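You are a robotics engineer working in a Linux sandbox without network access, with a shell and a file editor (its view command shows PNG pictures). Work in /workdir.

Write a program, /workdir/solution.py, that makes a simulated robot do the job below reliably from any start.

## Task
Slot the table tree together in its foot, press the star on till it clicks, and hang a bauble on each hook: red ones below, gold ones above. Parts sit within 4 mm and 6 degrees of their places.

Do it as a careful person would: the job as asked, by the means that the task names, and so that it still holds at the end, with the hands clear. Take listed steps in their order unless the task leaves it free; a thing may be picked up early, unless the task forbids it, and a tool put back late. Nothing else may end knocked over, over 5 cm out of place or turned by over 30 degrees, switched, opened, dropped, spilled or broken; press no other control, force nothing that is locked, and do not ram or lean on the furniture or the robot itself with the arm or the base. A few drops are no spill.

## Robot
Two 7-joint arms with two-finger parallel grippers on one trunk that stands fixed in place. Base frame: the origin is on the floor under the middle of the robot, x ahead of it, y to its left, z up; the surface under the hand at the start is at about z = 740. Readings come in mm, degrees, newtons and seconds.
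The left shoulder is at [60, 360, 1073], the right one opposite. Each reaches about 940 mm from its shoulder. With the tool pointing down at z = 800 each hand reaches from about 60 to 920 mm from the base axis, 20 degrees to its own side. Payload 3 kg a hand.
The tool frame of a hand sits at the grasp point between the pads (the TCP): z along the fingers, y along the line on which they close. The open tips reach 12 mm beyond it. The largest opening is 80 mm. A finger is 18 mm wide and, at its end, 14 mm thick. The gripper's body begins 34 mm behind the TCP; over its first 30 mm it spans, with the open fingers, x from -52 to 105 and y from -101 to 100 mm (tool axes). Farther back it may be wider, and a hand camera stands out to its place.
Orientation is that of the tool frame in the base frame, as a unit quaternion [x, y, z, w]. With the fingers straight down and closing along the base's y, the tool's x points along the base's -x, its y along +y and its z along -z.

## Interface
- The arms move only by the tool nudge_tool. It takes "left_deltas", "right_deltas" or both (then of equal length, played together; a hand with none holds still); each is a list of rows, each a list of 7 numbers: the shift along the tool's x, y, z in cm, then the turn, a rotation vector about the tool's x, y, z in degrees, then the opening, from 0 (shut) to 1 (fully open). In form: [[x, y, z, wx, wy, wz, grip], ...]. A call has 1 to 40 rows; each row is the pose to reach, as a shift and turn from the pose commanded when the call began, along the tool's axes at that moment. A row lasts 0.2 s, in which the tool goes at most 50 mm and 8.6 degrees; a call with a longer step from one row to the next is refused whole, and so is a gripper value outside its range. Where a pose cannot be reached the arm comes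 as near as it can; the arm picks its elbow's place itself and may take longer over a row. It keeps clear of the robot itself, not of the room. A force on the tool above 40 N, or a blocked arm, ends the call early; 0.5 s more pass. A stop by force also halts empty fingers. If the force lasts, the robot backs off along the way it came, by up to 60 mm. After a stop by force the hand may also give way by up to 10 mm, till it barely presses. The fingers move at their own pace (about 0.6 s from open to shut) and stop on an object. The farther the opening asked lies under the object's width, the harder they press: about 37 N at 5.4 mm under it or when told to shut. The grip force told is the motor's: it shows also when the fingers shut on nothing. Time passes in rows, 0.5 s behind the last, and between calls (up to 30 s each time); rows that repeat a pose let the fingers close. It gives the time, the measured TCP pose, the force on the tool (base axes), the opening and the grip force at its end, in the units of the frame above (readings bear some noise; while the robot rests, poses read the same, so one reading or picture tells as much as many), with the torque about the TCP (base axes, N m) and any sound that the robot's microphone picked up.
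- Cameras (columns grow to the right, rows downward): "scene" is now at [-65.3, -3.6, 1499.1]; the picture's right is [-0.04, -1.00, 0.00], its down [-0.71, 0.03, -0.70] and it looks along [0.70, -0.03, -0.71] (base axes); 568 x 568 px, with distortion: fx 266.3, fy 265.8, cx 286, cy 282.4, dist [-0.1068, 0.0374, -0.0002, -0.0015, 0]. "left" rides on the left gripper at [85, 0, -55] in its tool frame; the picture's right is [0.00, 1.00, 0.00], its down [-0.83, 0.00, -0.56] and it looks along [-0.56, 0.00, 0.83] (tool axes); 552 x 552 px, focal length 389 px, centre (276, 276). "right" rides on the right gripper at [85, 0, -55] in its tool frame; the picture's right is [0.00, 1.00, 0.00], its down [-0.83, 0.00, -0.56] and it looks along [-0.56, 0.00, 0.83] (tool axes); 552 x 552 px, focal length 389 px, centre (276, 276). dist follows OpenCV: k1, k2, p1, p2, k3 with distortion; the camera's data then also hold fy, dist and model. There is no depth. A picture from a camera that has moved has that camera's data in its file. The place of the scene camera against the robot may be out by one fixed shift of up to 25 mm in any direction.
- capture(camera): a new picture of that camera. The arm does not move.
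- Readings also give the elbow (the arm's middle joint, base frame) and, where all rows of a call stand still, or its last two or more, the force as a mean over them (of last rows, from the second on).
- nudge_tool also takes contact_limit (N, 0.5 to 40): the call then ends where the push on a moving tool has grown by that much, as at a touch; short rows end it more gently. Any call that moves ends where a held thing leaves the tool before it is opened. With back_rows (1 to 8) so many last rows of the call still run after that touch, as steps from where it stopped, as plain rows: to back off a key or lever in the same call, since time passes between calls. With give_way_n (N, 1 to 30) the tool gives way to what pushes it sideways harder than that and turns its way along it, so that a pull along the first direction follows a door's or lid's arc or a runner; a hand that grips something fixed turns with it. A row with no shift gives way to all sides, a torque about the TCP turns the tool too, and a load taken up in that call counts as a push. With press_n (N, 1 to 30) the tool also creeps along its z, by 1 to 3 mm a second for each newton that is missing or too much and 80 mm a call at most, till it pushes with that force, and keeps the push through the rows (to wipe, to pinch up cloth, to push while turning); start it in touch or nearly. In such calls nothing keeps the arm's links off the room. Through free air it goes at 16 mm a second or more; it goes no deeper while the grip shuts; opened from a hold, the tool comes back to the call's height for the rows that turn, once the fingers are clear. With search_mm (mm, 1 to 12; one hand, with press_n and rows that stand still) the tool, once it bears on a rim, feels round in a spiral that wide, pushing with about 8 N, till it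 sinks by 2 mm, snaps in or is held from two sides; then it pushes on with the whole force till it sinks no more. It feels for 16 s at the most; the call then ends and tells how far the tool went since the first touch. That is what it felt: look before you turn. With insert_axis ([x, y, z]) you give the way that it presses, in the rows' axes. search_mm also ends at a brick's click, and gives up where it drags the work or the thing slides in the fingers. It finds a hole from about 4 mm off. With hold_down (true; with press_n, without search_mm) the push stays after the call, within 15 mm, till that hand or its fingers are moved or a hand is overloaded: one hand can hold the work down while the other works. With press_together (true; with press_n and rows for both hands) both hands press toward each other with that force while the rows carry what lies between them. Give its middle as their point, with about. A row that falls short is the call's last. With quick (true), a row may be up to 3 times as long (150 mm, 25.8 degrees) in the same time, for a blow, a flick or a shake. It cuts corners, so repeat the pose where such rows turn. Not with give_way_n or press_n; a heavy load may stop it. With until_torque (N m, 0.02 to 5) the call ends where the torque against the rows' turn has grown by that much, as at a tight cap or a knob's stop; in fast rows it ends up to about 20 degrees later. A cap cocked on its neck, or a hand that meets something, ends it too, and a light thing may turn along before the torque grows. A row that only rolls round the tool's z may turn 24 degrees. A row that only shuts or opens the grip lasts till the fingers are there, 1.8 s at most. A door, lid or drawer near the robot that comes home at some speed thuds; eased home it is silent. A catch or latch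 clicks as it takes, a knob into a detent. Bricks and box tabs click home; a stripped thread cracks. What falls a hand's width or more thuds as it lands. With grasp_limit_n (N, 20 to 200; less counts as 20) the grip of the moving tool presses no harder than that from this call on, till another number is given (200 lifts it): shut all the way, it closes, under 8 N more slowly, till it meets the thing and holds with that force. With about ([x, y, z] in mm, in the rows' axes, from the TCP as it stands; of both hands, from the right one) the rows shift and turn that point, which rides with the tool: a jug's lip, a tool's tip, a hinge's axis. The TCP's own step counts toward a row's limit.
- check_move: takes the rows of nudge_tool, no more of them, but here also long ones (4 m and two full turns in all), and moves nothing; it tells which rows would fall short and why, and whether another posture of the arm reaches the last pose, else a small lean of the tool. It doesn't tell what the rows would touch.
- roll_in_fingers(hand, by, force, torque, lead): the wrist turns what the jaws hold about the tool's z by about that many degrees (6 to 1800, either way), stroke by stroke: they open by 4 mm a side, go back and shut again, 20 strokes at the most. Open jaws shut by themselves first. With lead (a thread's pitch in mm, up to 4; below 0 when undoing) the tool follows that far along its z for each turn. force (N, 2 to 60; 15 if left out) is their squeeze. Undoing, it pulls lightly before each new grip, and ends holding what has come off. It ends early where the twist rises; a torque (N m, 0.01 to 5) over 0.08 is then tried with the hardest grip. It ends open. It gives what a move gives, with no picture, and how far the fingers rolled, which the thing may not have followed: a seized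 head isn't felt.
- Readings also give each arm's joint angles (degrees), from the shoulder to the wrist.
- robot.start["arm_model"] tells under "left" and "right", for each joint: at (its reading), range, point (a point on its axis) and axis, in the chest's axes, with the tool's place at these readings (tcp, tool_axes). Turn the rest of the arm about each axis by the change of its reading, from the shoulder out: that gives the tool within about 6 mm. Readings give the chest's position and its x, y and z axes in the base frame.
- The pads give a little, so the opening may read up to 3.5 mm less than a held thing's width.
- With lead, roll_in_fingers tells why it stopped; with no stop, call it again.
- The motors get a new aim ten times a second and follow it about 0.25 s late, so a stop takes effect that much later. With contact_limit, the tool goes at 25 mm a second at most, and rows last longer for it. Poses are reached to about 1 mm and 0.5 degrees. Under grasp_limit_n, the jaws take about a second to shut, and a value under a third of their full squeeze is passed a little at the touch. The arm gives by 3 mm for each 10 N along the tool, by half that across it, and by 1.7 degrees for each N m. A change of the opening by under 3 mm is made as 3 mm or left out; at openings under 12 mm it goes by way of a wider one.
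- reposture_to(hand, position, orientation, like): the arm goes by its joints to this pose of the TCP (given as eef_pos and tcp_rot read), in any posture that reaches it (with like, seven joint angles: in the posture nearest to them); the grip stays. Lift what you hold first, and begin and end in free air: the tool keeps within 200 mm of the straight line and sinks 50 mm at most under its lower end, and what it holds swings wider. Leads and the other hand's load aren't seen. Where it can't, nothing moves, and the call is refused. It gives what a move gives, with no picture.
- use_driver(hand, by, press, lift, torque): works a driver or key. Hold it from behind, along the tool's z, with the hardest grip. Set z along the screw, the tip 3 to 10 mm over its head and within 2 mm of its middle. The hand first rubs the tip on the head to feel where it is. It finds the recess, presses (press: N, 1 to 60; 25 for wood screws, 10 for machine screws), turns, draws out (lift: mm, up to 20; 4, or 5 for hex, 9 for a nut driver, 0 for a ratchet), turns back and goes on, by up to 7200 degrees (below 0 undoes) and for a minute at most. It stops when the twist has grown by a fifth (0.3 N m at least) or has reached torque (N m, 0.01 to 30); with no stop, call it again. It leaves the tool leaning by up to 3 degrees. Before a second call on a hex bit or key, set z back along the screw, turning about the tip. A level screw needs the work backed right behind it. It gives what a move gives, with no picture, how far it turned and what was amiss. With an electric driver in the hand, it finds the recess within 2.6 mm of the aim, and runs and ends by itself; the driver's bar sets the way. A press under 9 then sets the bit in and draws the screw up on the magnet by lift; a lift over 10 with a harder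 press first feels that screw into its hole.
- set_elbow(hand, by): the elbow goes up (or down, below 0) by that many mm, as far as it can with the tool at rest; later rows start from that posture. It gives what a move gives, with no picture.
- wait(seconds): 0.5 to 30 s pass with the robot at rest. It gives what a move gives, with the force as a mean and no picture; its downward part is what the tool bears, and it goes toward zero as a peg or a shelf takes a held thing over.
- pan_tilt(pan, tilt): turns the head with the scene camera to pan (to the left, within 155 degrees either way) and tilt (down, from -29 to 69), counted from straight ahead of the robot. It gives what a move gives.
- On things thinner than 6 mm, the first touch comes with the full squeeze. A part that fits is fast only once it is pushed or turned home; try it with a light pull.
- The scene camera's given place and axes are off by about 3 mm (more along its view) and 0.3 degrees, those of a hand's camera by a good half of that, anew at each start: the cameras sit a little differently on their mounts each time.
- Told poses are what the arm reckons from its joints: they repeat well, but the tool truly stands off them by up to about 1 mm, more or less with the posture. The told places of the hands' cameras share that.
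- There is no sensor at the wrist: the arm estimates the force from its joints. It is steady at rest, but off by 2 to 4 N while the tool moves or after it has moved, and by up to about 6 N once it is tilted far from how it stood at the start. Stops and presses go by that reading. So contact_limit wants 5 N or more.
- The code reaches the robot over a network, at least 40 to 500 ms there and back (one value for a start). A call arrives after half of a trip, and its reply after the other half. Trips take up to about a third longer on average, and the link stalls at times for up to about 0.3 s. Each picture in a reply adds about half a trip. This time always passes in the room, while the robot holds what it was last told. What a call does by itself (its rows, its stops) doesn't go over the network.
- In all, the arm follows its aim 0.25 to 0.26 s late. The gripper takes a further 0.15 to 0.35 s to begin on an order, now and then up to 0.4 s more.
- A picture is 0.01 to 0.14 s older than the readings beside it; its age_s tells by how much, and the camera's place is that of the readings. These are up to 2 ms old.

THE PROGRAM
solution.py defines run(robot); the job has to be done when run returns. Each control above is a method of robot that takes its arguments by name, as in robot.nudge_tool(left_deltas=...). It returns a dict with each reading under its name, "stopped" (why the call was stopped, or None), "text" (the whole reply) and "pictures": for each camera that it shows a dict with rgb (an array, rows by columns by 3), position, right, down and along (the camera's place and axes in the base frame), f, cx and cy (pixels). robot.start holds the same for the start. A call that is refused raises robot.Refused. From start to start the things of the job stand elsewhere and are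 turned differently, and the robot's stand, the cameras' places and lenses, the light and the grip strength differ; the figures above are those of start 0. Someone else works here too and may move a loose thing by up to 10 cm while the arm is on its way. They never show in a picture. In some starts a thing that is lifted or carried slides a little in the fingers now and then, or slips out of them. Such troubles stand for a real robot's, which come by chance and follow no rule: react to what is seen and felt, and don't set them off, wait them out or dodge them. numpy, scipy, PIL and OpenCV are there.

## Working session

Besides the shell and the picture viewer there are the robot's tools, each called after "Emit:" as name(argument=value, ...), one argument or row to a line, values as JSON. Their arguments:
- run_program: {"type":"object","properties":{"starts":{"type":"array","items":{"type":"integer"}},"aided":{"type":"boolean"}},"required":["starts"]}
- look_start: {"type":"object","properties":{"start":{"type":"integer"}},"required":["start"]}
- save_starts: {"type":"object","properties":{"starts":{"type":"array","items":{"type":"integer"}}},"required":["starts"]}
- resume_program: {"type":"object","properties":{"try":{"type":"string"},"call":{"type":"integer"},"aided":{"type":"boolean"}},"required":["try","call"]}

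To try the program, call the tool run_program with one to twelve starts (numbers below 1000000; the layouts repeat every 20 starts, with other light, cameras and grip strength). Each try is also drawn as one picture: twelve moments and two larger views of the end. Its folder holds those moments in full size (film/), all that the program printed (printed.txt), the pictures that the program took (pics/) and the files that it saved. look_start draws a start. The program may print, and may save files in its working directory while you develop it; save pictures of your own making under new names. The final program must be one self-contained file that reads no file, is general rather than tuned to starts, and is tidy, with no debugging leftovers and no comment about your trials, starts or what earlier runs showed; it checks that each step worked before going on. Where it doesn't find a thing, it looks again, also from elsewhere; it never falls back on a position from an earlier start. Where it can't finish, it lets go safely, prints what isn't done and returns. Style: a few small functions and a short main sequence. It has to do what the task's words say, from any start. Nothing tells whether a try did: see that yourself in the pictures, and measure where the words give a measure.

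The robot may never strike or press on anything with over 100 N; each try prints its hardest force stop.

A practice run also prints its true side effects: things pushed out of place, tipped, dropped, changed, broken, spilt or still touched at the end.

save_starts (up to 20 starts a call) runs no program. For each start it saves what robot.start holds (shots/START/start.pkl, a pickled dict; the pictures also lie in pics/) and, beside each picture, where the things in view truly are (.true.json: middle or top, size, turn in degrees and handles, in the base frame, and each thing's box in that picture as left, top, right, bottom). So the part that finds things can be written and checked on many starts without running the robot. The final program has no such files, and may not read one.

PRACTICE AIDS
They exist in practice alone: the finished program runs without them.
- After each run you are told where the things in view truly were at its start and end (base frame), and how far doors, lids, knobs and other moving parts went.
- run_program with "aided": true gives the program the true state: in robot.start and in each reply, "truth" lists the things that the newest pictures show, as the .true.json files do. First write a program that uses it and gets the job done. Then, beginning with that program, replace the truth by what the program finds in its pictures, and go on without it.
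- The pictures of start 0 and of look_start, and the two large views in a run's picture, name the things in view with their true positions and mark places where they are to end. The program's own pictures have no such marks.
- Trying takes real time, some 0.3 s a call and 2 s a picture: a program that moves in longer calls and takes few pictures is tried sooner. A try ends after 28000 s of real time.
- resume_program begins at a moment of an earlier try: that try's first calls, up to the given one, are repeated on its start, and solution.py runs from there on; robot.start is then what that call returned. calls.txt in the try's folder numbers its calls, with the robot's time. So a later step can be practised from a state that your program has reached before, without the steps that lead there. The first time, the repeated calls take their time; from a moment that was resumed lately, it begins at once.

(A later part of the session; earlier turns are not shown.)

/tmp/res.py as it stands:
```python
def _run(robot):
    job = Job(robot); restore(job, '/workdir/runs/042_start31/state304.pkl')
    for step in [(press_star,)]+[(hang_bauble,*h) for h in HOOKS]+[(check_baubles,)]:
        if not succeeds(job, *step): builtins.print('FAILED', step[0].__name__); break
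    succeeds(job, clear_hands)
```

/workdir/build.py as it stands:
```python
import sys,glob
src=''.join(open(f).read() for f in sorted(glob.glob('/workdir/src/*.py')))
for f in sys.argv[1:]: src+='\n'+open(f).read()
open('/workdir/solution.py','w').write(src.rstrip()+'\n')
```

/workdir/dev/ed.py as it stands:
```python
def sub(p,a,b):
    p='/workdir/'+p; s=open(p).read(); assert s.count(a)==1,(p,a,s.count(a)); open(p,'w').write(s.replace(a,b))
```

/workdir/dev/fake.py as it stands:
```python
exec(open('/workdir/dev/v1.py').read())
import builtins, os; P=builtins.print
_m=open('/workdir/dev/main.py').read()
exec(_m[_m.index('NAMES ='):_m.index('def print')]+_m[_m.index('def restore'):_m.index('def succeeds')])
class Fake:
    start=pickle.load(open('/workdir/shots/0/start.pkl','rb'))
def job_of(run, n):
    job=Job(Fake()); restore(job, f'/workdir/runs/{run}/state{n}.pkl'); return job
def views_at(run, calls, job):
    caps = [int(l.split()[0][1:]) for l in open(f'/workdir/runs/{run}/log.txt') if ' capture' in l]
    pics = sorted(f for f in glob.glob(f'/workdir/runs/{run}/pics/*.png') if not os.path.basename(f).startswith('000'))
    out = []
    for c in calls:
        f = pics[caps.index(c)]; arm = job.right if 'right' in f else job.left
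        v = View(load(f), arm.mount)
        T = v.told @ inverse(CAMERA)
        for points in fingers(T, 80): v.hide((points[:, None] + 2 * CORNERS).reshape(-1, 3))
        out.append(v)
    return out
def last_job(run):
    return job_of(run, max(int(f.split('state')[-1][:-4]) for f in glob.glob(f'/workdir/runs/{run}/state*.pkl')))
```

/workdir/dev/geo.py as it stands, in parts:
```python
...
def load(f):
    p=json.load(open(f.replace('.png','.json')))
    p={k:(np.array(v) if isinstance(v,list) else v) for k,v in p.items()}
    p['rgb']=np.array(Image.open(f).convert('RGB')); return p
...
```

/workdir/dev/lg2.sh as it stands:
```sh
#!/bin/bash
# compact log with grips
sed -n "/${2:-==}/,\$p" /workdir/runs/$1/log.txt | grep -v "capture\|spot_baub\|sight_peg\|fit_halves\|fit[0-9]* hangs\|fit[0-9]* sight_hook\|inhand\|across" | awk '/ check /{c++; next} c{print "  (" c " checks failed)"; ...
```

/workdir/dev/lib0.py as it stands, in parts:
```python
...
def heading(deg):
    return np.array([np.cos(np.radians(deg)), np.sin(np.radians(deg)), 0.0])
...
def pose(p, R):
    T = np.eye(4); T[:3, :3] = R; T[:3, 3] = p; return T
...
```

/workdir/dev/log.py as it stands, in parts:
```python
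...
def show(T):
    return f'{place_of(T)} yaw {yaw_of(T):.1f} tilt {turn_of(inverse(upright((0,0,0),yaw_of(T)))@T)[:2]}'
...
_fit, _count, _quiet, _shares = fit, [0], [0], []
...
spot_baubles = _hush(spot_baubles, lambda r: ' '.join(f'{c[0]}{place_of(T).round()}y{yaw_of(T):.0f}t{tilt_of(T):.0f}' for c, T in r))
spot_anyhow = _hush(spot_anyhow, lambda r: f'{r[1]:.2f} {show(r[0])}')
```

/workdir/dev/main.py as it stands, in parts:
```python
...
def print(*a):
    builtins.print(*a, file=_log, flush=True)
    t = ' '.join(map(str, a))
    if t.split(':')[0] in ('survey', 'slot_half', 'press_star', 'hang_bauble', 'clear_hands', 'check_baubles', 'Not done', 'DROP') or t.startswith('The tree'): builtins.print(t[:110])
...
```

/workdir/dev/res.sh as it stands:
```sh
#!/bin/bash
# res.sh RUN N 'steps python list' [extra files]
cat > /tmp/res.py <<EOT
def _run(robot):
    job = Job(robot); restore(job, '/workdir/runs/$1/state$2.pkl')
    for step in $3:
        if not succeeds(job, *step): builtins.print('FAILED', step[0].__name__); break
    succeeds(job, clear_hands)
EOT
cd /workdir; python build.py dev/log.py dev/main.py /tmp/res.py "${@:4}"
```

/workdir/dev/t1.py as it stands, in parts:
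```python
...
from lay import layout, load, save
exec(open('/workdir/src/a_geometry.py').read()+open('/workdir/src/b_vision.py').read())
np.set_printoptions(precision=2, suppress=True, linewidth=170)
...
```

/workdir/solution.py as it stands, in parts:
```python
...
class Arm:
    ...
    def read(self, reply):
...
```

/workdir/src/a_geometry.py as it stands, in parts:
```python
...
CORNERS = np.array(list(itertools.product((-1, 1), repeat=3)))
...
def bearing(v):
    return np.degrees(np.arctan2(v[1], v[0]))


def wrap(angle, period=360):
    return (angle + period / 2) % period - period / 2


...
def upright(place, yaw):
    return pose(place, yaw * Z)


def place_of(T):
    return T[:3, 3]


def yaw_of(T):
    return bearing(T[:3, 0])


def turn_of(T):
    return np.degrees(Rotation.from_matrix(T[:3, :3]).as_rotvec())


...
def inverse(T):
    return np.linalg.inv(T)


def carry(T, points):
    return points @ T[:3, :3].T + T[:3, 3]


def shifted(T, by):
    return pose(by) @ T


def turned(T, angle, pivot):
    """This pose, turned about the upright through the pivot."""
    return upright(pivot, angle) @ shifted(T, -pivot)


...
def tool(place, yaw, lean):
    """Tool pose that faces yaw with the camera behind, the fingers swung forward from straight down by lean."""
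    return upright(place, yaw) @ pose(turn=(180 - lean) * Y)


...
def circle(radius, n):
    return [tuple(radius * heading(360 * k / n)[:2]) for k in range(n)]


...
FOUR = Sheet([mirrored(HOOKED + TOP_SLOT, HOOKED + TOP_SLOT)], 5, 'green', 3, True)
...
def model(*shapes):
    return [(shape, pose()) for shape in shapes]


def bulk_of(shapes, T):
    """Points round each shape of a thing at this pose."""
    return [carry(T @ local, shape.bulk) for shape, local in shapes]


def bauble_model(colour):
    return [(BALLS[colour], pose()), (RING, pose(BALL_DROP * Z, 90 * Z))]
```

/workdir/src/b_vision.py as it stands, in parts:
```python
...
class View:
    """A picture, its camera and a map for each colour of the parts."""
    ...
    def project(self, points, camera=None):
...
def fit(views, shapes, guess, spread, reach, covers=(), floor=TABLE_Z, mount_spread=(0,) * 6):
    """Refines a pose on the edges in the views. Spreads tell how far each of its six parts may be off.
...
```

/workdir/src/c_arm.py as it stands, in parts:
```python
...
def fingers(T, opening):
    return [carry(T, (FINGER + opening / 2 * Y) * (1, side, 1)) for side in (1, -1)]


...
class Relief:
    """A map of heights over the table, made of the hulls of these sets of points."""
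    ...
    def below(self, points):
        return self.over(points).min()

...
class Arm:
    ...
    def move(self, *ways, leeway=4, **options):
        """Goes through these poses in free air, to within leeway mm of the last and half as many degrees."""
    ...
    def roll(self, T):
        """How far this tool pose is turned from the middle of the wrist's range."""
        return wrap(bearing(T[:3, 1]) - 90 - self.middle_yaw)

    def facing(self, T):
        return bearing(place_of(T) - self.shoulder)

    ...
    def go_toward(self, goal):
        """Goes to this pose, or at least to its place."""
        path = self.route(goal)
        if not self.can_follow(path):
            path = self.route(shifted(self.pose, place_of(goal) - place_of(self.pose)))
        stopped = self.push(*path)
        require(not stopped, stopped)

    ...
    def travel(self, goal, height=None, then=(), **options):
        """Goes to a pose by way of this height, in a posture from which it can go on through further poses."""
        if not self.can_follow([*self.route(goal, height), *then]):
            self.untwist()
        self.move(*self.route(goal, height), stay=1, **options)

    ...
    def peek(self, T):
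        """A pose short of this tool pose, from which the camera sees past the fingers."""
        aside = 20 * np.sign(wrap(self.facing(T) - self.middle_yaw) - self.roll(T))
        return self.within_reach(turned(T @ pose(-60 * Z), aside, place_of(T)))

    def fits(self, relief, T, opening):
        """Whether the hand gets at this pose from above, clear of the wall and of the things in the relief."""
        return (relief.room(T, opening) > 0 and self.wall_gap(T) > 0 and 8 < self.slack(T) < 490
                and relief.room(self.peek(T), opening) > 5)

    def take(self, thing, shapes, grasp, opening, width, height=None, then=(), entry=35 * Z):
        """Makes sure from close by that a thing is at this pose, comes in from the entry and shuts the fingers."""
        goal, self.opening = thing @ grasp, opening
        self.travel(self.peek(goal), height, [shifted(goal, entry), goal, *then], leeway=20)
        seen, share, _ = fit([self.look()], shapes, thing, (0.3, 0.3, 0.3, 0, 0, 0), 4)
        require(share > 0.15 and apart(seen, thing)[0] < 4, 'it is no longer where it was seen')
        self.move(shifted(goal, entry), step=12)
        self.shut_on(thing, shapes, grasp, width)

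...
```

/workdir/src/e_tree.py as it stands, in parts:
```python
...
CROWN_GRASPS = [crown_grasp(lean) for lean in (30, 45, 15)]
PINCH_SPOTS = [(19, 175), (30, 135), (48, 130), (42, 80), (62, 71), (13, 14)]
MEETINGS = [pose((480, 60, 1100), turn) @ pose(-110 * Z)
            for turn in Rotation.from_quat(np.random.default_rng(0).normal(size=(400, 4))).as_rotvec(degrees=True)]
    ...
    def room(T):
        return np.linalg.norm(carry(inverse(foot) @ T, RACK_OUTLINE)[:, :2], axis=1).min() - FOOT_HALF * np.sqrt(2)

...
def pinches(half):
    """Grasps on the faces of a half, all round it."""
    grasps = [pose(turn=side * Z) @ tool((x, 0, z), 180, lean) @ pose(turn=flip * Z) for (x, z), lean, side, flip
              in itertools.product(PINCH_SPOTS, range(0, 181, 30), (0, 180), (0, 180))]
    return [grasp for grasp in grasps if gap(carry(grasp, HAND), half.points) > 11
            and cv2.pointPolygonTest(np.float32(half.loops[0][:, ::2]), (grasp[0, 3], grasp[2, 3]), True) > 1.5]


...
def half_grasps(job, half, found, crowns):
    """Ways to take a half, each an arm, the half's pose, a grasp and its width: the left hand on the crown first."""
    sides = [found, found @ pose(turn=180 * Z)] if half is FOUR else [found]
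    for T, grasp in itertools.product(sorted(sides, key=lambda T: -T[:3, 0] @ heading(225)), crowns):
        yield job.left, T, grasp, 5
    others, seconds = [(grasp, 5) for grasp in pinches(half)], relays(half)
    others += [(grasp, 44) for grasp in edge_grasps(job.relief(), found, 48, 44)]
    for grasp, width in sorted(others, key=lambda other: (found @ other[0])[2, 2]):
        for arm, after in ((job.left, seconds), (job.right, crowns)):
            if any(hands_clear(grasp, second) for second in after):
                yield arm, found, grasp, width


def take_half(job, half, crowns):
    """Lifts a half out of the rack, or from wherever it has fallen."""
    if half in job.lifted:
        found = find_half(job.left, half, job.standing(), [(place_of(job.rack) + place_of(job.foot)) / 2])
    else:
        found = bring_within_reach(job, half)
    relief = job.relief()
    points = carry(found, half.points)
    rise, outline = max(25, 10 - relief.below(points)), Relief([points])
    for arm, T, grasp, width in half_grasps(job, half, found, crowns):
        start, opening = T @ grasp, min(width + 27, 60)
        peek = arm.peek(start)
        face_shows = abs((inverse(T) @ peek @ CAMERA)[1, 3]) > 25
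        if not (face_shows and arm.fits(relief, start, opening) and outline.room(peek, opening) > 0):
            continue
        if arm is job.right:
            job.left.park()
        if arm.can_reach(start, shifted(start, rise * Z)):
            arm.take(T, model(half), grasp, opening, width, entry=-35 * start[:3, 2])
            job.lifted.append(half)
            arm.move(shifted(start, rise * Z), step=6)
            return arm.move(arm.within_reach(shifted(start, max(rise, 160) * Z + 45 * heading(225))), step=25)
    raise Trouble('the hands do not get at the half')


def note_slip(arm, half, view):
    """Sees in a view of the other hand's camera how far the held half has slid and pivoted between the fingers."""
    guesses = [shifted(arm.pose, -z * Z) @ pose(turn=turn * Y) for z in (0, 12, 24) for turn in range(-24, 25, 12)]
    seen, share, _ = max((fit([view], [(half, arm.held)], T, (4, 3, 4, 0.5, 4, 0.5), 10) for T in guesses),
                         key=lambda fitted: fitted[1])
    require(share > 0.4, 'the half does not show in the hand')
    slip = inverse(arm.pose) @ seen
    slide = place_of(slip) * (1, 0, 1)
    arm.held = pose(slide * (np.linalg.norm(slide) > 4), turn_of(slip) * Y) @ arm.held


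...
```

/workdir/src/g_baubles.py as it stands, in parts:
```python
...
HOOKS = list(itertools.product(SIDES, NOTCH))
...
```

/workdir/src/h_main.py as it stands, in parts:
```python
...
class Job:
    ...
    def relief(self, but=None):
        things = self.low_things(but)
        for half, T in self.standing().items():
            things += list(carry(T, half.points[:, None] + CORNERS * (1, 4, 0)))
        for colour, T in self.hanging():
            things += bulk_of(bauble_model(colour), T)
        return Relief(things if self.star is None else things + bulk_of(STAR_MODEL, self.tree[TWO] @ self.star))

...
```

```bash
cd /workdir && dev/res.sh 050_start21 40 '[(slot_half,FOUR),(slot_half,TWO)]' && python -c "import ast;ast.parse(open('solution.py').read())"
```

```text
(no output)
```

Emit:
resume_program(
  try="050_start21",
  call=40,
  aided=true,
)

```text
start 21: the program ran to its end; ended at 317 s after 159 calls; force stops 0; side effects: none; picture: runs/051_start21/film.png
truly, at the start (base frame, mm): tree foot middle [702.0, 13.0, 750.0], turned -148.0 degrees; four-hook tree half middle [923.0, 104.0, 844.0], turned -153.0 degrees; two-hook tree half middle [905.0, 185.0, 850.0], turned -153.0 degrees; hanging bauble middle [460.0, -58.0, 776.0], turned -99.0 degrees; hanging bauble middle [510.0, -126.0, 776.0], turned -99.0 degrees; hanging bauble middle [451.0, -117.0, 776.0], turned -99.0 degrees; hanging bauble middle [520.0, -67.0, 776.0], turned -99.0 degrees; hanging bauble middle [442.0, -176.0, 776.0], turned -99.0 degrees; hanging bauble middle [501.0, -185.0, 776.0], turned -99.0 degrees; tree star middle [570.0, -135.0, 785.0], turned 171.0 degrees; bauble board middle [510.0, -126.0, 751.0], turned -99.0 degrees
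truly, at the end (base frame, mm): tree foot middle [702.0, 13.0, 750.0], turned -148.0 degrees; four-hook tree half middle [940.0, 114.0, 840.0], turned -157.0 degrees; two-hook tree half middle [910.0, 188.0, 850.0], turned -158.0 degrees; hanging bauble middle [460.0, -58.0, 776.0], turned -99.0 degrees; hanging bauble middle [510.0, -126.0, 776.0], turned -99.0 degrees; hanging bauble middle [451.0, -117.0, 776.0], turned -99.0 degrees; hanging bauble middle [520.0, -67.0, 776.0], turned -99.0 degrees; hanging bauble middle [442.0, -176.0, 776.0], turned -99.0 degrees; hanging bauble middle [501.0, -185.0, 776.0], turned -99.0 degrees; tree star middle [570.0, -135.0, 785.0], turned 171.0 degrees; bauble board middle [510.0, -126.0, 751.0], turned -99.0 degrees
slot_half: the half does not show in the hand
slot_half: the half does not show in the hand
slot_half: the half does not show in the hand
slot_half: the half does not show in the hand
FAILED slot_half
```

```bash
cd /workdir && dev/lg2.sh 051_start21 "== slot_half" 170 | grep -v "elbow\|reposture" | awk '/note_slip/{n++; if(n>15) next} {print}' | head -40; ls runs/051_start21/pics | tail -8
```

```text
== slot_half ['four'] call 0 t 49.6
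  fit1 take green n=1 share=0.74 [913.8 190.3 744. ] yaw -152.6 tilt [ 0. -0.]
  #16 GRIP left w=4.5 t=69.7 p=[892.6, 177.6, 921.8]
  fit2 take green n=1 share=0.82 [920.5 106.7 744.4] yaw -157.2 tilt [-0. -0.]
  #35 GRIP left w=4.8 t=95.5 p=[876.9, 87.7, 874.5]
  fit3 <genexpr> green n=1 share=0.08 [ 485.2  111.4 1094.3] yaw 25.7 tilt [99.4 44.7]
  fit4 <genexpr> green n=1 share=0.07 [ 488.   109.1 1091.4] yaw 47.1 tilt [118.4  29.8]
  fit5 <genexpr> green n=1 share=0.08 [ 486.8  109.9 1087.6] yaw 63.5 tilt [137.6  16.4]
  fit6 <genexpr> green n=1 share=0.16 [ 489.1  105.  1090.7] yaw 70.6 tilt [147.9  10.9]
  fit7 <genexpr> green n=1 share=0.06 [ 485.4  110.4 1087.8] yaw 74.2 tilt [155.3   7.7]
  fit8 <genexpr> green n=1 share=0.06 [ 486.8  109.2 1076.1] yaw -6.0 tilt [74.2 60.8]
  fit9 <genexpr> green n=1 share=0.05 [ 486.2  111.5 1077. ] yaw 48.2 tilt [119.5  29. ]
  fit10 <genexpr> green n=1 share=0.08 [ 487.3  110.9 1085.8] yaw 64.8 tilt [139.   15.5]
  fit11 <genexpr> green n=1 share=0.14 [ 484.5  110.2 1087.2] yaw 72.9 tilt [152.7   8.7]
  fit12 <genexpr> green n=1 share=0.07 [ 485.7  110.6 1080. ] yaw 74.8 tilt [156.7   7. ]
  fit13 <genexpr> green n=1 share=0.04 [ 485.6  109.7 1063.8] yaw 7.7 tilt [85.  54.7]
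  fit14 <genexpr> green n=1 share=0.06 [ 486.3  110.2 1065.6] yaw 44.7 tilt [115.8  31.8]
  fit15 <genexpr> green n=1 share=0.06 [ 487.4  108.9 1066.6] yaw 60.3 tilt [133.   19.3]
  fit16 <genexpr> green n=1 share=0.06 [ 486.3  110.1 1067.7] yaw 68.3 tilt [144.7  12.6]
  fit17 <genexpr> green n=1 share=0.04 [ 487.3  109.1 1065.1] yaw 75.1 tilt [156.9   7. ]
slot_half: the half does not show in the hand
  fit18 <genexpr> green n=1 share=0.04 [ 487.2  112.  1095.3] yaw 16.8 tilt [91.8 50.3]
  fit19 <genexpr> green n=1 share=0.08 [ 486.7  110.1 1096.9] yaw 43.8 tilt [114.7  32.6]
  fit20 <genexpr> green n=1 share=0.03 [ 489.   110.8 1091.4] yaw 61.4 tilt [134.   18.5]
  fit21 <genexpr> green n=1 share=0.11 [ 489.9  107.5 1091.3] yaw 71.3 tilt [148.9  10.4]
  fit22 <genexpr> green n=1 share=0.12 [ 486.5  108.2 1089.8] yaw 74.8 tilt [156.    7.3]
  fit23 <genexpr> green n=1 share=0.05 [ 489.6  109.4 1078.4] yaw 8.4 tilt [85.2 54.7]
  fit24 <genexpr> green n=1 share=0.04 [ 488.6  109.7 1080.3] yaw 36.1 tilt [107.9  38.1]
  fit25 <genexpr> green n=1 share=0.06 [ 487.6  111.  1084.7] yaw 65.9 tilt [139.8  15. ]
  fit26 <genexpr> green n=1 share=0.05 [ 488.9  109.4 1084.8] yaw 69.2 tilt [145.1  12.2]
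  fit27 <genexpr> green n=1 share=0.06 [ 488.7  110.7 1081.9] yaw 75.7 tilt [157.8   6.5]
  fit28 <genexpr> green n=1 share=0.05 [ 490.7  109.1 1065.9] yaw -2.6 tilt [76.4 59.9]
  fit29 <genexpr> green n=1 share=0.06 [ 487.4  109.7 1066.6] yaw 48.7 tilt [119.5  28.9]
  fit30 <genexpr> green n=1 share=0.05 [ 489.5  109.8 1068. ] yaw 62.1 tilt [134.6  18.1]
  fit31 <genexpr> green n=1 share=0.03 [ 487.7  109.4 1068.5] yaw 70.7 tilt [147.7  10.9]
  fit32 <genexpr> green n=1 share=0.03 [ 491.5  108.3 1061.2] yaw 75.3 tilt [156.7   7. ]
slot_half: the half does not show in the hand
  fit33 <genexpr> green n=1 share=0.03 [ 485.5  109.3 1091. ] yaw 12.8 tilt [89.  52.2]
  fit34 <genexpr> green n=1 share=0.07 [ 485.7  110.  1095. ] yaw 52.1 tilt [123.1  26.1]
  fit35 <genexpr> green n=1 share=0.05 [ 487.2  107.9 1089.9] yaw 59.9 tilt [132.4  19.7]
104_right.json
104_right.png
138_right.json
138_right.png
170_right.json
170_right.png
202_right.json
202_right.png
```

```bash
cd /workdir && ls runs/051_start21/pics | tr '\n' ' '; python - <<'E'
import cv2,numpy as np
r='/workdir/runs/051_start21/'
a=cv2.imread(r+'pics/104_right.png'); b=cv2.imread(r+'fit6.jpg'); c=cv2.imread(r+'fit5.jpg')
out=np.zeros((552,552+b.shape[1]+c.shape[1],3),np.uint8); out[:,:552]=a; out[:484,552:552+b.shape[1]]=b; out[:484,552+b.shape[1]:]=c
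cv2.imwrite('pics/tmp.png',out)
E
```

```text
048_left.json 048_left.png 052_left.json 052_left.png 055_left.json 055_left.png 059_left.json 059_left.png 064_left.json 064_left.png 075_left.json 075_left.png 078_left.json 078_left.png 082_left.json 082_left.png 087_left.json 087_left.png 104_right.json 104_right.png 138_right.json 138_right.png 170_right.json 170_right.png 202_right.json 202_right.png 
```

View /workdir/pics/tmp.png

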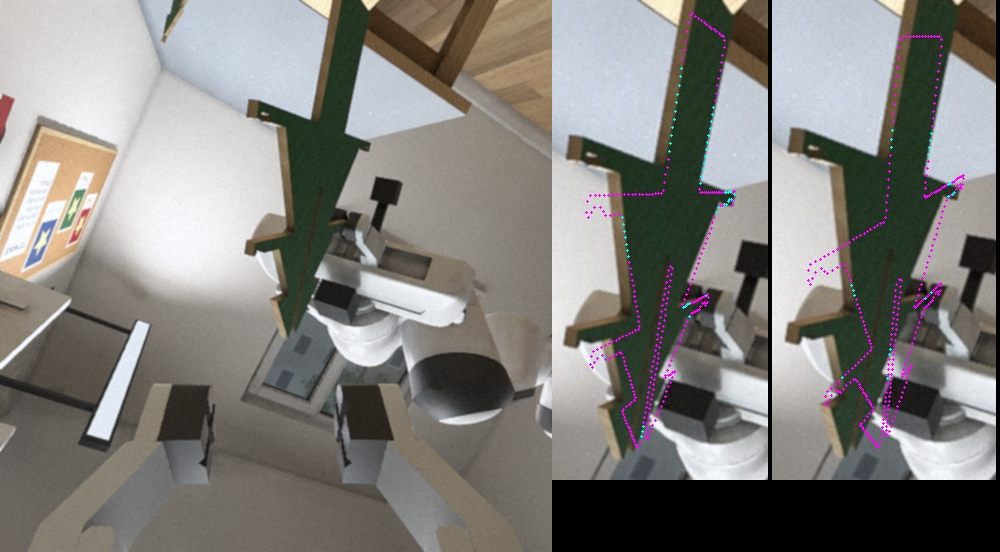

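```bash
cd /workdir && grep -n " l [0-9]" runs/051_start21/log.txt | sed -n '14,24p' | cut -c1-150; cat > dev/v11.py <<'E'
exec(open('/workdir/dev/fake.py').read())
job=job_of('051_start21',0)
v=View(load('/workdir/runs/051_start21/pics/104_right.png'), job.right.mount)
def fromshow(p,yaw,t): return upright(p,yaw)@pose(turn=(t[0],t[1],0))
found=upright((920.5,106.7,744.4),-157.2)
cands=[(np.linalg.norm(place_of(T@g)-(876.9,87.7,874.5)),i,k) for k,T in enumerate([found]) for i,g in enumerate(pinches(FOUR))]
for d,i,k in sorted(cands)[:8]:
    g=pinches(FOUR)[i]; P(round(d,1), place_of(g), g[:3,2], g[:3,0])
E
python dev/v11.py
```

```text
34:  #31 t=89.8 l 12  p=[846.9, 85.9, 926.6] F=[-1.6, -0.4, 1.6] w=31.8 q=[33, 52, -18, 74, 1, 29, 27] 
37:  #33 t=91.2 l 3  p=[860.3, 82.0, 905.8] F=[-2.6, -1.4, 0.5] w=31.8 q=[37, 62, -27, 59, 1, 42, 50] 
38:  #34 t=93.6 l 9 {'contact_limit': 10} p=[876.8, 88.0, 874.5] F=[-2.6, 0.3, 0.0] w=31.8 q=[34, 69, -26, 50, 2, 43, 50] 
40:  #35 t=95.5 l 4  p=[876.9, 87.7, 874.5] F=[-2.5, -0.2, 0.1] w=4.8 q=[34, 69, -26, 50, 2, 43, 50] 
41:  #36 t=97.1 l 5  p=[876.9, 87.6, 899.3] F=[-1.9, -0.2, -0.3] w=4.5 q=[34, 67, -26, 51, 1, 45, 50] 
42:  #37 t=98.9 l 6  p=[836.9, 64.6, 1034.3] F=[-1.4, -0.1, -0.9] w=4.5 q=[41, 50, -28, 62, -1, 52, 49] 
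43:  #39 t=105.5 l 22  p=[368.6, 429.2, 1047.5] F=[-0.4, 0.1, 0.3] w=4.5 q=[28, -62, -41, 164, -40, 65, 18] 
44:  #44 t=114.1 l 37  p=[486.2, 109.8, 1088.8] F=[0.0, 0.6, 2.6] w=4.5 q=[102, -83, -83, 146, -39, 32, -60] 
66:  #53 t=131.3 l 18  p=[371.5, 430.1, 1050.0] F=[-1.4, -1.1, 1.0] w=4.5 q=[26, -60, -39, 164, -37, 63, 16] 
67:  #55 t=135.1 l 15  p=[488.6, 20.1, 1079.2] F=[-1.3, -0.1, 0.0] w=4.5 q=[60, 0, -21, 118, 0, 62, 18] 
71:  #60 t=142.8 l 15  p=[368.5, 428.8, 1050.0] F=[-2.0, -1.0, 0.4] w=4.5 q=[24, -59, -38, 164, -36, 63, 16] 
0.8 [ 48.   0. 130.] [-0.5  0.  -0.9] [ 0.9 -0.  -0.5]
0.8 [ 48.   0. 130.] [-0.9  0.  -0.5] [ 0.5 -0.  -0.9]
0.8 [ 48.   0. 130.] [-0.9  0.  -0.5] [-0.5 -0.   0.9]
0.8 [ 48.   0. 130.] [-1.  0.  0.] [-0.  0. -1.]
0.8 [ 48.   0. 130.] [-1.  0.  0.] [ 0. -0.  1.]
53.2 [ 19.   0. 175.] [-0.5  0.  -0.9] [ 0.9 -0.  -0.5]
53.2 [ 19.   0. 175.] [-0.5  0.  -0.9] [-0.9 -0.   0.5]
53.2 [ 19.   0. 175.] [-0.9  0.  -0.5] [ 0.5 -0.  -0.9]
```

```bash
cd /workdir && cat >> dev/v11.py <<'E'
own=pinches(FOUR)[sorted(cands)[0][1]]
own=[pinches(FOUR)[i] for d,i,k in cands if d<2 and abs(pinches(FOUR)[i][0,2]+0.5)<.01][0]
T=min(MEETINGS,key=lambda T: np.linalg.norm(place_of(T@own)-(486.2,109.8,1088.8)))
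tool_pose=T@own; P(place_of(tool_pose), show(tool_pose), 'closing axis', tool_pose[:3,1])
P('camera in half', place_of(inverse(T)@v.pose))
held=inverse(own); res=[]
for turn in range(-30,31,4):
  for dx in (-8,0,8):
    for dz in (-8,0,8):
        S,share,_=fit([v],[(FOUR,held)],tool_pose@pose((dx,0,dz),turn*Y),(4,3,4,2,4,2),10)
        s=inverse(tool_pose)@S; res.append((share,turn,place_of(s),turn_of(s)))
for r in sorted(res,key=lambda r:-r[0])[:8]: P(r)
E
python dev/v11.py | tail -10
```

```text
[ 487.2  110.4 1089.2] [ 487.2  110.4 1089.2] yaw 62.1 tilt [135.   17.9] closing axis [ 1.  -0.1  0.2]
camera in half [-222.6   94.7  -13.6]
(np.float64(0.716012084592145), 30, array([-18. ,  -2.3,  22.8]), array([ 0.2, 19.1, -0.1]))
(np.float64(0.7099697885196374), 10, array([-18.1,  -2.3,  22.9]), array([ 0.2, 19.1, -0. ]))
(np.float64(0.7099697885196374), 14, array([-18.1,  -2.3,  22.9]), array([ 0.2, 19.1, -0. ]))
(np.float64(0.7099697885196374), 14, array([-18.1,  -2.3,  22.9]), array([ 0.2, 19.1, -0.1]))
(np.float64(0.7099697885196374), 18, array([-18. ,  -2.3,  22.9]), array([ 0.2, 19.1, -0. ]))
(np.float64(0.7099697885196374), 18, array([-18.1,  -2.3,  22.9]), array([ 0.2, 19.1, -0. ]))
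(np.float64(0.7099697885196374), 18, array([-18.1,  -2.3,  22.9]), array([ 0.2, 19.1, -0. ]))
(np.float64(0.7099697885196374), 22, array([-18.1,  -2.3,  22.9]), array([ 0.2, 19.1, -0. ]))
```

```bash
cd /workdir && cat >> dev/v11.py <<'E'
S=tool_pose@pose((-18.1,-2.3,22.9),19.1*Y)
im=cv2.resize(np.ascontiguousarray(v.rgb[:360,200:440,::-1]),None,fx=2.5,fy=2.5,interpolation=cv2.INTER_CUBIC)
raw=im.copy()
for p in v.project(carry(S@held,FOUR.points)): cv2.circle(im,tuple(((p-(200,0)+.5)*2.5).astype(int).tolist()),1,(255,255,0),-1)
for f in fingers(tool_pose,5):
    for p in v.project(f): cv2.circle(im,tuple(((p-(200,0)+.5)*2.5).astype(int).tolist()),1,(0,0,255),-1)
cv2.imwrite('/workdir/pics/tmp.png',np.hstack([raw,im]))
E
python dev/v11.py >/dev/null; ls runs/051_start21/film
```

```text
00_0s.png
01_19s.png
02_39s.png
03_64s.png
04_84s.png
05_105s.png
06_127s.png
07_152s.png
08_183s.png
09_234s.png
10_278s.png
11_317s.png
```

View /workdir/pics/tmp.png

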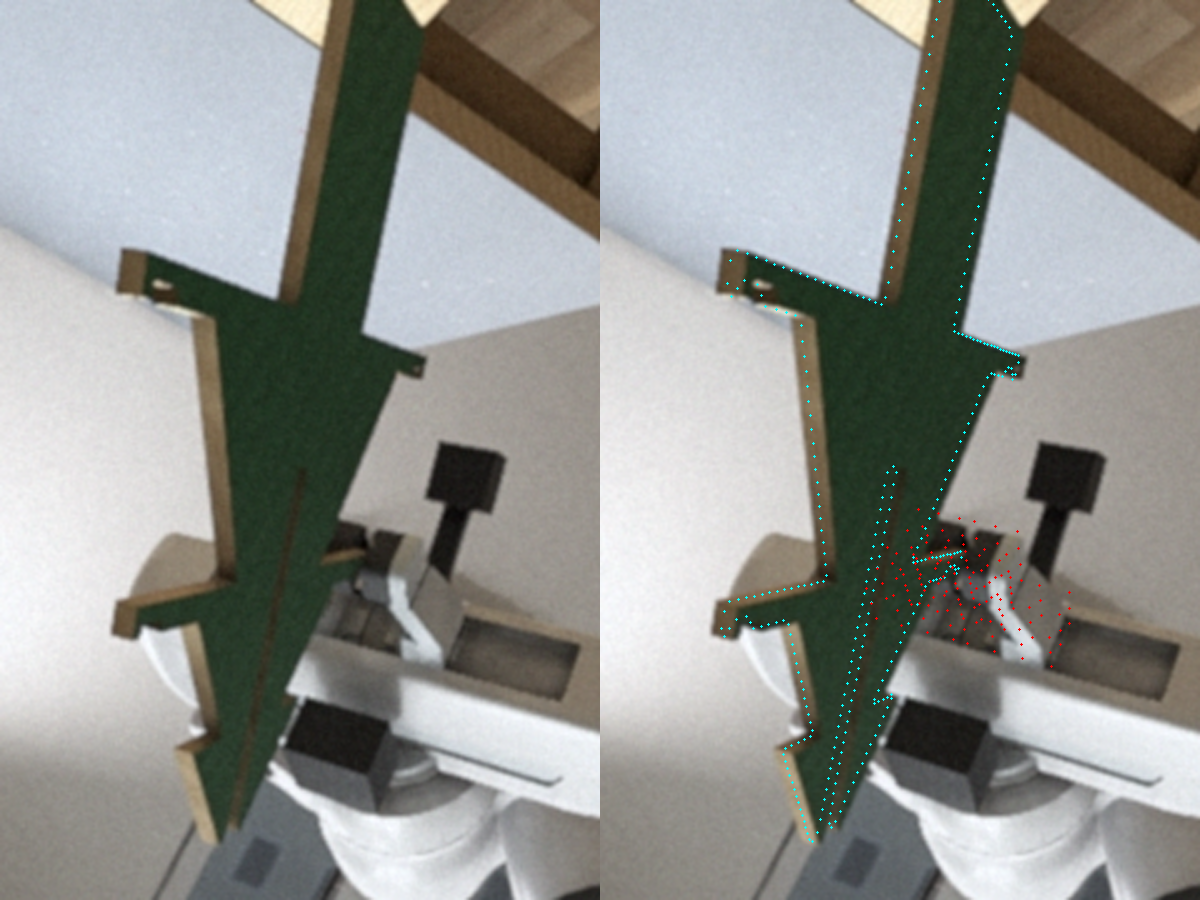

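```bash
cd /workdir && python - <<'E'
exec(open('/workdir/dev/ed.py').read())
sub('src/e_tree.py','''    guesses = [shifted(arm.pose, -z * Z) @ pose(turn=turn * Y) for z in (0, 12, 24) for turn in range(-24, 25, 12)]
''','''    guesses = [arm.pose @ pose((x, 0, z), turn * Y)
               for x in (0, -14, 14) for z in (0, 12, 24) for turn in range(-24, 25, 12)]
''')
sub('dev/log.py','''spot_anyhow = _hush''','''_note = note_slip
def note_slip(arm, half, view):
    before, _quiet[0] = arm.held, _quiet[0] + 1
    try: _note(arm, half, view)
    finally: _quiet[0] -= 1
    fit([view], model(half), arm.pose @ arm.held, (3, 3, 3, 0, 0, 0), 4)
    D = arm.held @ inverse(before); print('  slip', arm.side, place_of(D), turn_of(D))
spot_anyhow = _hush''')
E
cat > dev/v12.py <<'E'
exec(open('/workdir/dev/v11.py').read().split("held=inverse(own)")[0])
for n in (104,138,170,202):
    v=View(load(f'/workdir/runs/051_start21/pics/{n}_right.png'), job.right.mount)
    job.left.pose=tool_pose; job.left.held=inverse(own); t=time.time(); note_slip(job.left,FOUR,v); P(time.time()-t)
E
python dev/v12.py | tail -8;  dev/res.sh 050_start21 40 '[(slot_half,FOUR),(slot_half,TWO)]'
```

```text
  slip left [-18.2  -0.   23.1] [-0.  19.1  0. ]
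0.9600358009338379
  slip left [-17.9   0.   23.5] [-0.  23.4  0. ]
0.9271018505096436
  slip left [-15.4   0.   26.4] [ 0.  28.4  0. ]
0.9057340621948242
  slip left [-15.7  -0.   26.1] [ 0.  32.4  0. ]
0.9333982467651367
```

Emit:
resume_program(
  try="050_start21",
  call=40,
  aided=true,
)

```text
start 21: the program ran to its end; ended at 304 s after 144 calls; force stops 0; side effects: none; picture: runs/052_start21/film.png
truly, at the start (base frame, mm): tree foot middle [702.0, 13.0, 750.0], turned -148.0 degrees; four-hook tree half middle [923.0, 104.0, 844.0], turned -153.0 degrees; two-hook tree half middle [905.0, 185.0, 850.0], turned -153.0 degrees; hanging bauble middle [460.0, -58.0, 776.0], turned -99.0 degrees; hanging bauble middle [510.0, -126.0, 776.0], turned -99.0 degrees; hanging bauble middle [451.0, -117.0, 776.0], turned -99.0 degrees; hanging bauble middle [520.0, -67.0, 776.0], turned -99.0 degrees; hanging bauble middle [442.0, -176.0, 776.0], turned -99.0 degrees; hanging bauble middle [501.0, -185.0, 776.0], turned -99.0 degrees; tree star middle [570.0, -135.0, 785.0], turned 171.0 degrees; bauble board middle [510.0, -126.0, 751.0], turned -99.0 degrees
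truly, at the end (base frame, mm): tree foot middle [702.0, 13.0, 750.0], turned -148.0 degrees; four-hook tree half middle [701.0, 13.0, 846.0], turned -148.0 degrees; two-hook tree half middle [696.0, 23.0, 852.0], turned 122.0 degrees; hanging bauble middle [460.0, -58.0, 776.0], turned -99.0 degrees; hanging bauble middle [510.0, -126.0, 776.0], turned -99.0 degrees; hanging bauble middle [451.0, -117.0, 776.0], turned -99.0 degrees; hanging bauble middle [520.0, -67.0, 776.0], turned -99.0 degrees; hanging bauble middle [442.0, -176.0, 776.0], turned -99.0 degrees; hanging bauble middle [501.0, -185.0, 776.0], turned -99.0 degrees; tree star middle [570.0, -135.0, 785.0], turned 171.0 degrees; bauble board middle [510.0, -126.0, 751.0], turned -99.0 degrees
```

```bash
cd /workdir && dev/lg2.sh 052_start21 "== slot_half" 170 | grep -v "elbow\|reposture" | head -40
```

```text
== slot_half ['four'] call 0 t 49.6
  fit1 take green n=1 share=0.73 [914.3 190.2 744.2] yaw -152.6 tilt [ 0. -0.]
  #16 GRIP left w=4.5 t=69.7 p=[892.9, 178.5, 920.4]
  fit2 take green n=1 share=0.82 [918.2 104.9 744.5] yaw -159.3 tilt [ 0. -0.]
  #35 GRIP left w=5.0 t=95.7 p=[872.7, 88.0, 874.0]
  fit3 note_slip green n=1 share=0.81 [ 488.    -4.7 1009.7] yaw 76.6 tilt [-12.8  33.8]
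  slip left [ 0. -0.  0.] [ 0.   0.2 -0. ]
  #49 GRIP right w=5.0 t=129.3 p=[470.2, -13.2, 1102.4]
  fit4 note_slip green n=1 share=0.91 [ 493.1   -3.8 1009.9] yaw 76.9 tilt [-12.8  33.9]
  slip right [-0.  0.  0.] [ 0. -0.  0.]
  #64 GRIP left w=5.0 t=164.2 p=[476.9, 113.5, 1143.6]
  fit5 note_slip green n=1 share=0.95 [603.2  71.8 966. ] yaw 150.0 tilt [-0.3 -0.4]
  slip left [-0.  0.  0.] [-0.   0.4  0. ]
  fit6 sight_foot white n=1 share=1.00 [701.9  13.5 746.7] yaw -148.0 tilt [0. 0.]
  #80 t=199.6 l 19 {'contact_limit': 7} p=[687.0, 2.3, 926.9] F=[-1.8, 0.9, 1.4] w=5.0 stopped in row 19 (left hand): the force on the tool changed by as much as was aske
== slot_half ['two'] call 95 t 220.9
  fit7 take green n=1 share=0.64 [920.5 191.  744.2] yaw -160.6 tilt [-0.  -0.1]
  #111 GRIP left w=5.0 t=240.2 p=[902.4, 183.6, 918.9]
  fit8 note_slip green n=1 share=0.94 [564.4  89.8 971.5] yaw 150.3 tilt [  0.2 -15.1]
  slip left [0. 0. 0.] [ 0.  0. -0.]
  #129 t=281.6 l 19 {'contact_limit': 7} p=[691.2, 30.8, 923.6] F=[-1.6, -1.0, 2.4] w=5.0 stopped in row 19 (left hand): the force on the tool changed by as much as was a
== clear_hands [] call 144 t 303.5
```

```bash
cd /workdir && python - <<'E'
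exec(open('/workdir/dev/ed.py').read())
sub('src/e_tree.py','PINCH_SPOTS = [(19, 175), (30, 135), (48, 130), (42, 80), (62, 71), (13, 14)]','PINCH_SPOTS = [(19, 175), (30, 135), (42, 80), (13, 14), (48, 130), (62, 71)]')
sub('src/e_tree.py','key=lambda other: (found @ other[0])[2, 2]):','key=lambda other: round((found @ other[0])[2, 2], 1)):')
sub('src/e_tree.py','''    points = carry(found, half.points)
    rise, outline = max(25, 10 - relief.below(points)), Relief([points])
''','''    rise, outline = max(25, 10 - relief.below(carry(found, half.points))), Relief(rim_of(half, found))
''')
sub('src/a_geometry.py','''def bauble_model(colour):''','''def rim_of(half, T):
    """Points round each bit of the outline of a half at this pose."""
    return list(carry(T, half.points[:, None] + CORNERS * (1, 4, 0)))


def bauble_model(colour):''')
sub('src/h_main.py','things += list(carry(T, half.points[:, None] + CORNERS * (1, 4, 0)))','things += rim_of(half, T)')
# wrist swing
sub('src/c_arm.py','''    def take(self, thing,''','''    def swing_to(self, goal):
        """Comes to a leaning pose anew from its side, so that the wrist turns over and is not bent back to its stop."""
        relief = self.relief()
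        arcs = [[turned(goal, side * angle, place_of(goal)) for angle in (45, 30, 15, 0)] for side in (1, -1)]
        for arc in sorted(arcs, key=lambda arc: abs(self.roll(arc[0]))):
            if min(relief.room(T, self.opening) for T in arc) > 5:
                self.go_toward(self.unbent)
                self.travel(arc[0], leeway=20)
                return self.move(*arc[1:], stay=1, leeway=20)

    def take(self, thing,''')
sub('src/c_arm.py','''goal, *then], leeway=20)
''','''goal, *then], leeway=20)
        if self.joints[5] < -20:
            self.swing_to(self.peek(goal))
''')
E
grep -n "== hang" runs/050_start25/log.txt | tail -3; grep -n "== hang" runs/050_start24/log.txt | tail -4; grep -n "== hang" runs/050_start23/log.txt | tail -4; for r in runs/03[0-9]* runs/050*; do grep -A1 -B2 "fit[0-9]* take " $r/log.txt | grep " r [0-9]" | python3 -c "
import sys,re
L=[eval(re.search(r'q=(\[[^]]*\])',l).group(1))[5] for l in sys.stdin]
print(*[q for q in L if q<-10],end='|')"; done
```

```text
300:== hang_bauble ['left', 'red'] call 277 t 395.1
358:== hang_bauble ['left', 'gold'] call 330 t 465.8
576:== hang_bauble ['near', 'red'] call 552 t 772.8
186:== hang_bauble ['far', 'red'] call 173 t 262.1
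357:== hang_bauble ['far', 'gold'] call 347 t 525.9
400:== hang_bauble ['left', 'red'] call 384 t 579.4
335:== hang_bauble ['far', 'gold'] call 313 t 460.1
377:== hang_bauble ['left', 'red'] call 349 t 506.4
506:== hang_bauble ['left', 'gold'] call 485 t 723.1
550:== hang_bauble ['near', 'red'] call 523 t 772.2
|-14|||||||-13|||||-19|||-33 -13 -33 -13 -33 -12|||||||||||||||||||||-14||-31 -32|-14 -30 -33 -30 -33 -27 -33 -29 -33|grep: runs/033_start30/log.txt: No such file or directory
grep: runs/035_start38/log.txt: No such file or directory
grep: runs/036_start38/log.txt: No such file or directory
grep: runs/037_start38/log.txt: No such file or directory
```

```bash
cd /workdir && cat > dev/v13.py <<'E'
exec(open('/workdir/dev/fake.py').read())
import copy
rng=np.random.default_rng(1)
def grips_of(bauble, leans, spare=True):
    out=[]
    for yaw,lean in itertools.product(range(0,360,15),leans):
        G=tool(place_of(bauble),yaw,lean)@pose(-6*Z)
        x,y,z=carry(inverse(G),bulk_of(bauble_model('red'),bauble)[1]).T
        if not spare or not np.any((np.abs(x)<13)&(np.abs(y)>11)&(z<14)): out.append(G)
    return out
def count(job,bauble,grips,angle,opening):
    later=copy.copy(job); c=place_of(job.tree[FOUR]); later.tree={h:turned(T,angle,c) for h,T in job.tree.items()}
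    relief=later.relief(bauble)
    return sum(job.right.fits(relief,G,opening) for G in grips)
rows=[]
for run in ('050_start23','050_start24','050_start25','050_start20'):
    job=last_job(run); job.loose=[]; c=place_of(job.tree[FOUR]); job.hung=HOOKS[:rng.integers(0,6)]
    for k in range(10):
        r=rng.uniform(84,125); b=job.right.facing(job.tree[FOUR])+180+rng.uniform(-70,70)
        B=upright((c+r*heading(b))*(1,1,0)+753*Z,rng.uniform(0,360))@pose(turn=97*X)
        res=[]
        for leans,spare,op in ((range(-40,21,10),True,41.6),(range(-50,21,10),True,41.6),(range(-40,21,10),False,76)):
            g=grips_of(B,leans,spare)
            n=[count(job,B,g,a,op) for a in (0,15,-15,30,-30,45,-45,60,-60)]
            res.append((n[0],max(n),sum(x>0 for x in n)))
        P(run[4:],len(job.hung),round(r),round(wrap(b-yaw_of(job.tree[FOUR]),90)),'ring',round(wrap(bearing(B[:3,2])-b)),res)
E
time python dev/v13.py
```

```text
start23 2 123 19 ring 93 [(np.int64(6), np.int64(10), np.int64(6)), (np.int64(6), np.int64(10), np.int64(6)), (np.int64(39), np.int64(39), np.int64(9))]
start23 2 97 -31 ring 11 [(np.int64(10), np.int64(10), np.int64(4)), (np.int64(13), np.int64(13), np.int64(7)), (np.int64(5), np.int64(12), np.int64(7))]
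start23 2 101 -14 ring 65 [(np.int64(0), np.int64(3), np.int64(2)), (np.int64(0), np.int64(3), np.int64(3)), (np.int64(3), np.int64(22), np.int64(8))]
start23 2 115 -15 ring 175 [(np.int64(14), np.int64(27), np.int64(9)), (np.int64(19), np.int64(32), np.int64(9)), (np.int64(20), np.int64(33), np.int64(9))]
start23 2 116 42 ring -107 [(np.int64(1), np.int64(9), np.int64(9)), (np.int64(2), np.int64(11), np.int64(9)), (np.int64(26), np.int64(26), np.int64(9))]
start23 2 89 -34 ring 149 [(np.int64(5), np.int64(6), np.int64(3)), (np.int64(7), np.int64(9), np.int64(3)), (np.int64(4), np.int64(6), np.int64(6))]
start23 2 95 14 ring 128 [(np.int64(0), np.int64(3), np.int64(6)), (np.int64(0), np.int64(5), np.int64(7)), (np.int64(3), np.int64(16), np.int64(8))]
start23 2 104 -43 ring -19 [(np.int64(9), np.int64(13), np.int64(8)), (np.int64(10), np.int64(14), np.int64(9)), (np.int64(12), np.int64(17), np.int64(8))]
start23 2 114 -15 ring 156 [(np.int64(11), np.int64(20), np.int64(9)), (np.int64(15), np.int64(24), np.int64(9)), (np.int64(17), np.int64(32), np.int64(9))]
start23 2 91 -45 ring -178 [(np.int64(9), np.int64(9), np.int64(6)), (np.int64(9), np.int64(9), np.int64(6)), (np.int64(9), np.int64(9), np.int64(6))]
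start24 3 89 16 ring -37 [(np.int64(0), np.int64(1), np.int64(4)), (np.int64(0), np.int64(1), np.int64(4)), (np.int64(0), np.int64(4), np.int64(4))]
start24 3 109 -33 ring 17 [(np.int64(10), np.int64(11), np.int64(6)), (np.int64(10), np.int64(11), np.int64(6)), (np.int64(14), np.int64(15), np.int64(9))]
start24 3 106 -7 ring 89 [(np.int64(0), np.int64(0), np.int64(0)), (np.int64(0), np.int64(0), np.int64(0)), (np.int64(0), np.int64(5), np.int64(6))]
start24 3 110 -42 ring -135 [(np.int64(8), np.int64(8), np.int64(8)), (np.int64(8), np.int64(8), np.int64(8)), (np.int64(6), np.int64(6), np.int64(9))]
start24 3 95 -44 ring -163 [(np.int64(9), np.int64(9), np.int64(3)), (np.int64(9), np.int64(9), np.int64(3)), (np.int64(7), np.int64(7), np.int64(4))]
start24 3 105 34 ring 79 [(np.int64(0), np.int64(0), np.int64(0)), (np.int64(0), np.int64(0), np.int64(0)), (np.int64(0), np.int64(4), np.int64(5))]
start24 3 118 25 ring -41 [(np.int64(0), np.int64(0), np.int64(0)), (np.int64(0), np.int64(0), np.int64(0)), (np.int64(0), np.int64(0), np.int64(0))]
start24 3 92 41 ring 87 [(np.int64(0), np.int64(0), np.int64(0)), (np.int64(0), np.int64(0), np.int64(0)), (np.int64(3), np.int64(6), np.int64(3))]
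start24 3 87 -41 ring -39 [(np.int64(2), np.int64(2), np.int64(1)), (np.int64(2), np.int64(2), np.int64(1)), (np.int64(4), np.int64(4), np.int64(4))]
start24 3 120 -5 ring 163 [(np.int64(0), np.int64(0), np.int64(0)), (np.int64(0), np.int64(0), np.int64(0)), (np.int64(5), np.int64(13), np.int64(8))]
start25 5 110 29 ring -31 [(np.int64(10), np.int64(23), np.int64(8)), (np.int64(10), np.int64(23), np.int64(8)), (np.int64(20), np.int64(50), np.int64(9))]
start25 5 96 -42 ring -31 [(np.int64(3), np.int64(3), np.int64(3)), (np.int64(5), np.int64(5), np.int64(5)), (np.int64(8), np.int64(8), np.int64(4))]
start25 5 117 -27 ring 48 [(np.int64(12), np.int64(17), np.int64(9)), (np.int64(12), np.int64(17), np.int64(9)), (np.int64(30), np.int64(48), np.int64(9))]
start25 5 104 -36 ring 156 [(np.int64(10), np.int64(21), np.int64(7)), (np.int64(13), np.int64(25), np.int64(9)), (np.int64(18), np.int64(26), np.int64(9))]
start25 5 108 22 ring 8 [(np.int64(8), np.int64(15), np.int64(7)), (np.int64(11), np.int64(18), np.int64(9)), (np.int64(8), np.int64(18), np.int64(7))]
start25 5 122 44 ring -28 [(np.int64(16), np.int64(28), np.int64(9)), (np.int64(17), np.int64(29), np.int64(9)), (np.int64(34), np.int64(61), np.int64(9))]
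start25 5 111 -37 ring 11 [(np.int64(16), np.int64(16), np.int64(6)), (np.int64(16), np.int64(16), np.int64(6)), (np.int64(19), np.int64(19), np.int64(9))]
start25 5 93 45 ring 35 [(np.int64(8), np.int64(9), np.int64(6)), (np.int64(8), np.int64(9), np.int64(6)), (np.int64(12), np.int64(12), np.int64(6))]
start25 5 118 41 ring -119 [(np.int64(4), np.int64(11), np.int64(9)), (np.int64(5), np.int64(12), np.int64(9)), (np.int64(27), np.int64(27), np.int64(9))]
start25 5 97 25 ring 97 [(np.int64(0), np.int64(0), np.int64(0)), (np.int64(0), np.int64(0), np.int64(0)), (np.int64(2), np.int64(18), np.int64(8))]
start20 0 100 30 ring -131 [(np.int64(5), np.int64(6), np.int64(4)), (np.int64(7), np.int64(9), np.int64(5)), (np.int64(8), np.int64(16), np.int64(8))]
start20 0 101 44 ring -12 [(np.int64(13), np.int64(13), np.int64(4)), (np.int64(16), np.int64(16), np.int64(9)), (np.int64(15), np.int64(15), np.int64(9))]
start20 0 100 41 ring -91 [(np.int64(0), np.int64(0), np.int64(0)), (np.int64(0), np.int64(1), np.int64(1)), (np.int64(17), np.int64(21), np.int64(8))]
start20 0 102 -29 ring -119 [(np.int64(2), np.int64(5), np.int64(7)), (np.int64(2), np.int64(5), np.int64(7)), (np.int64(14), np.int64(21), np.int64(9))]
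start20 0 117 -13 ring -77 [(np.int64(8), np.int64(8), np.int64(4)), (np.int64(9), np.int64(9), np.int64(4)), (np.int64(22), np.int64(37), np.int64(9))]
start20 0 92 -11 ring 83 [(np.int64(0), np.int64(0), np.int64(0)), (np.int64(0), np.int64(0), np.int64(0)), (np.int64(0), np.int64(5), np.int64(6))]
start20 0 95 40 ring -143 [(np.int64(6), np.int64(6), np.int64(3)), (np.int64(9), np.int64(9), np.int64(3)), (np.int64(11), np.int64(11), np.int64(5))]
start20 0 115 37 ring 84 [(np.int64(0), np.int64(3), np.int64(3)), (np.int64(0), np.int64(3), np.int64(3)), (np.int64(23), np.int64(36), np.int64(9))]
start20 0 99 -2 ring -45 [(np.int64(0), np.int64(4), np.int64(6)), (np.int64(0), np.int64(6), np.int64(7)), (np.int64(1), np.int64(19), np.int64(9))]
start20 0 103 22 ring -5 [(np.int64(4), np.int64(16), np.int64(8)), (np.int64(4), np.int64(16), np.int64(8)), (np.int64(4), np.int64(24), np.int64(8))]
real	0m24.657s
user	0m23.448s
sys	0m0.947s
```

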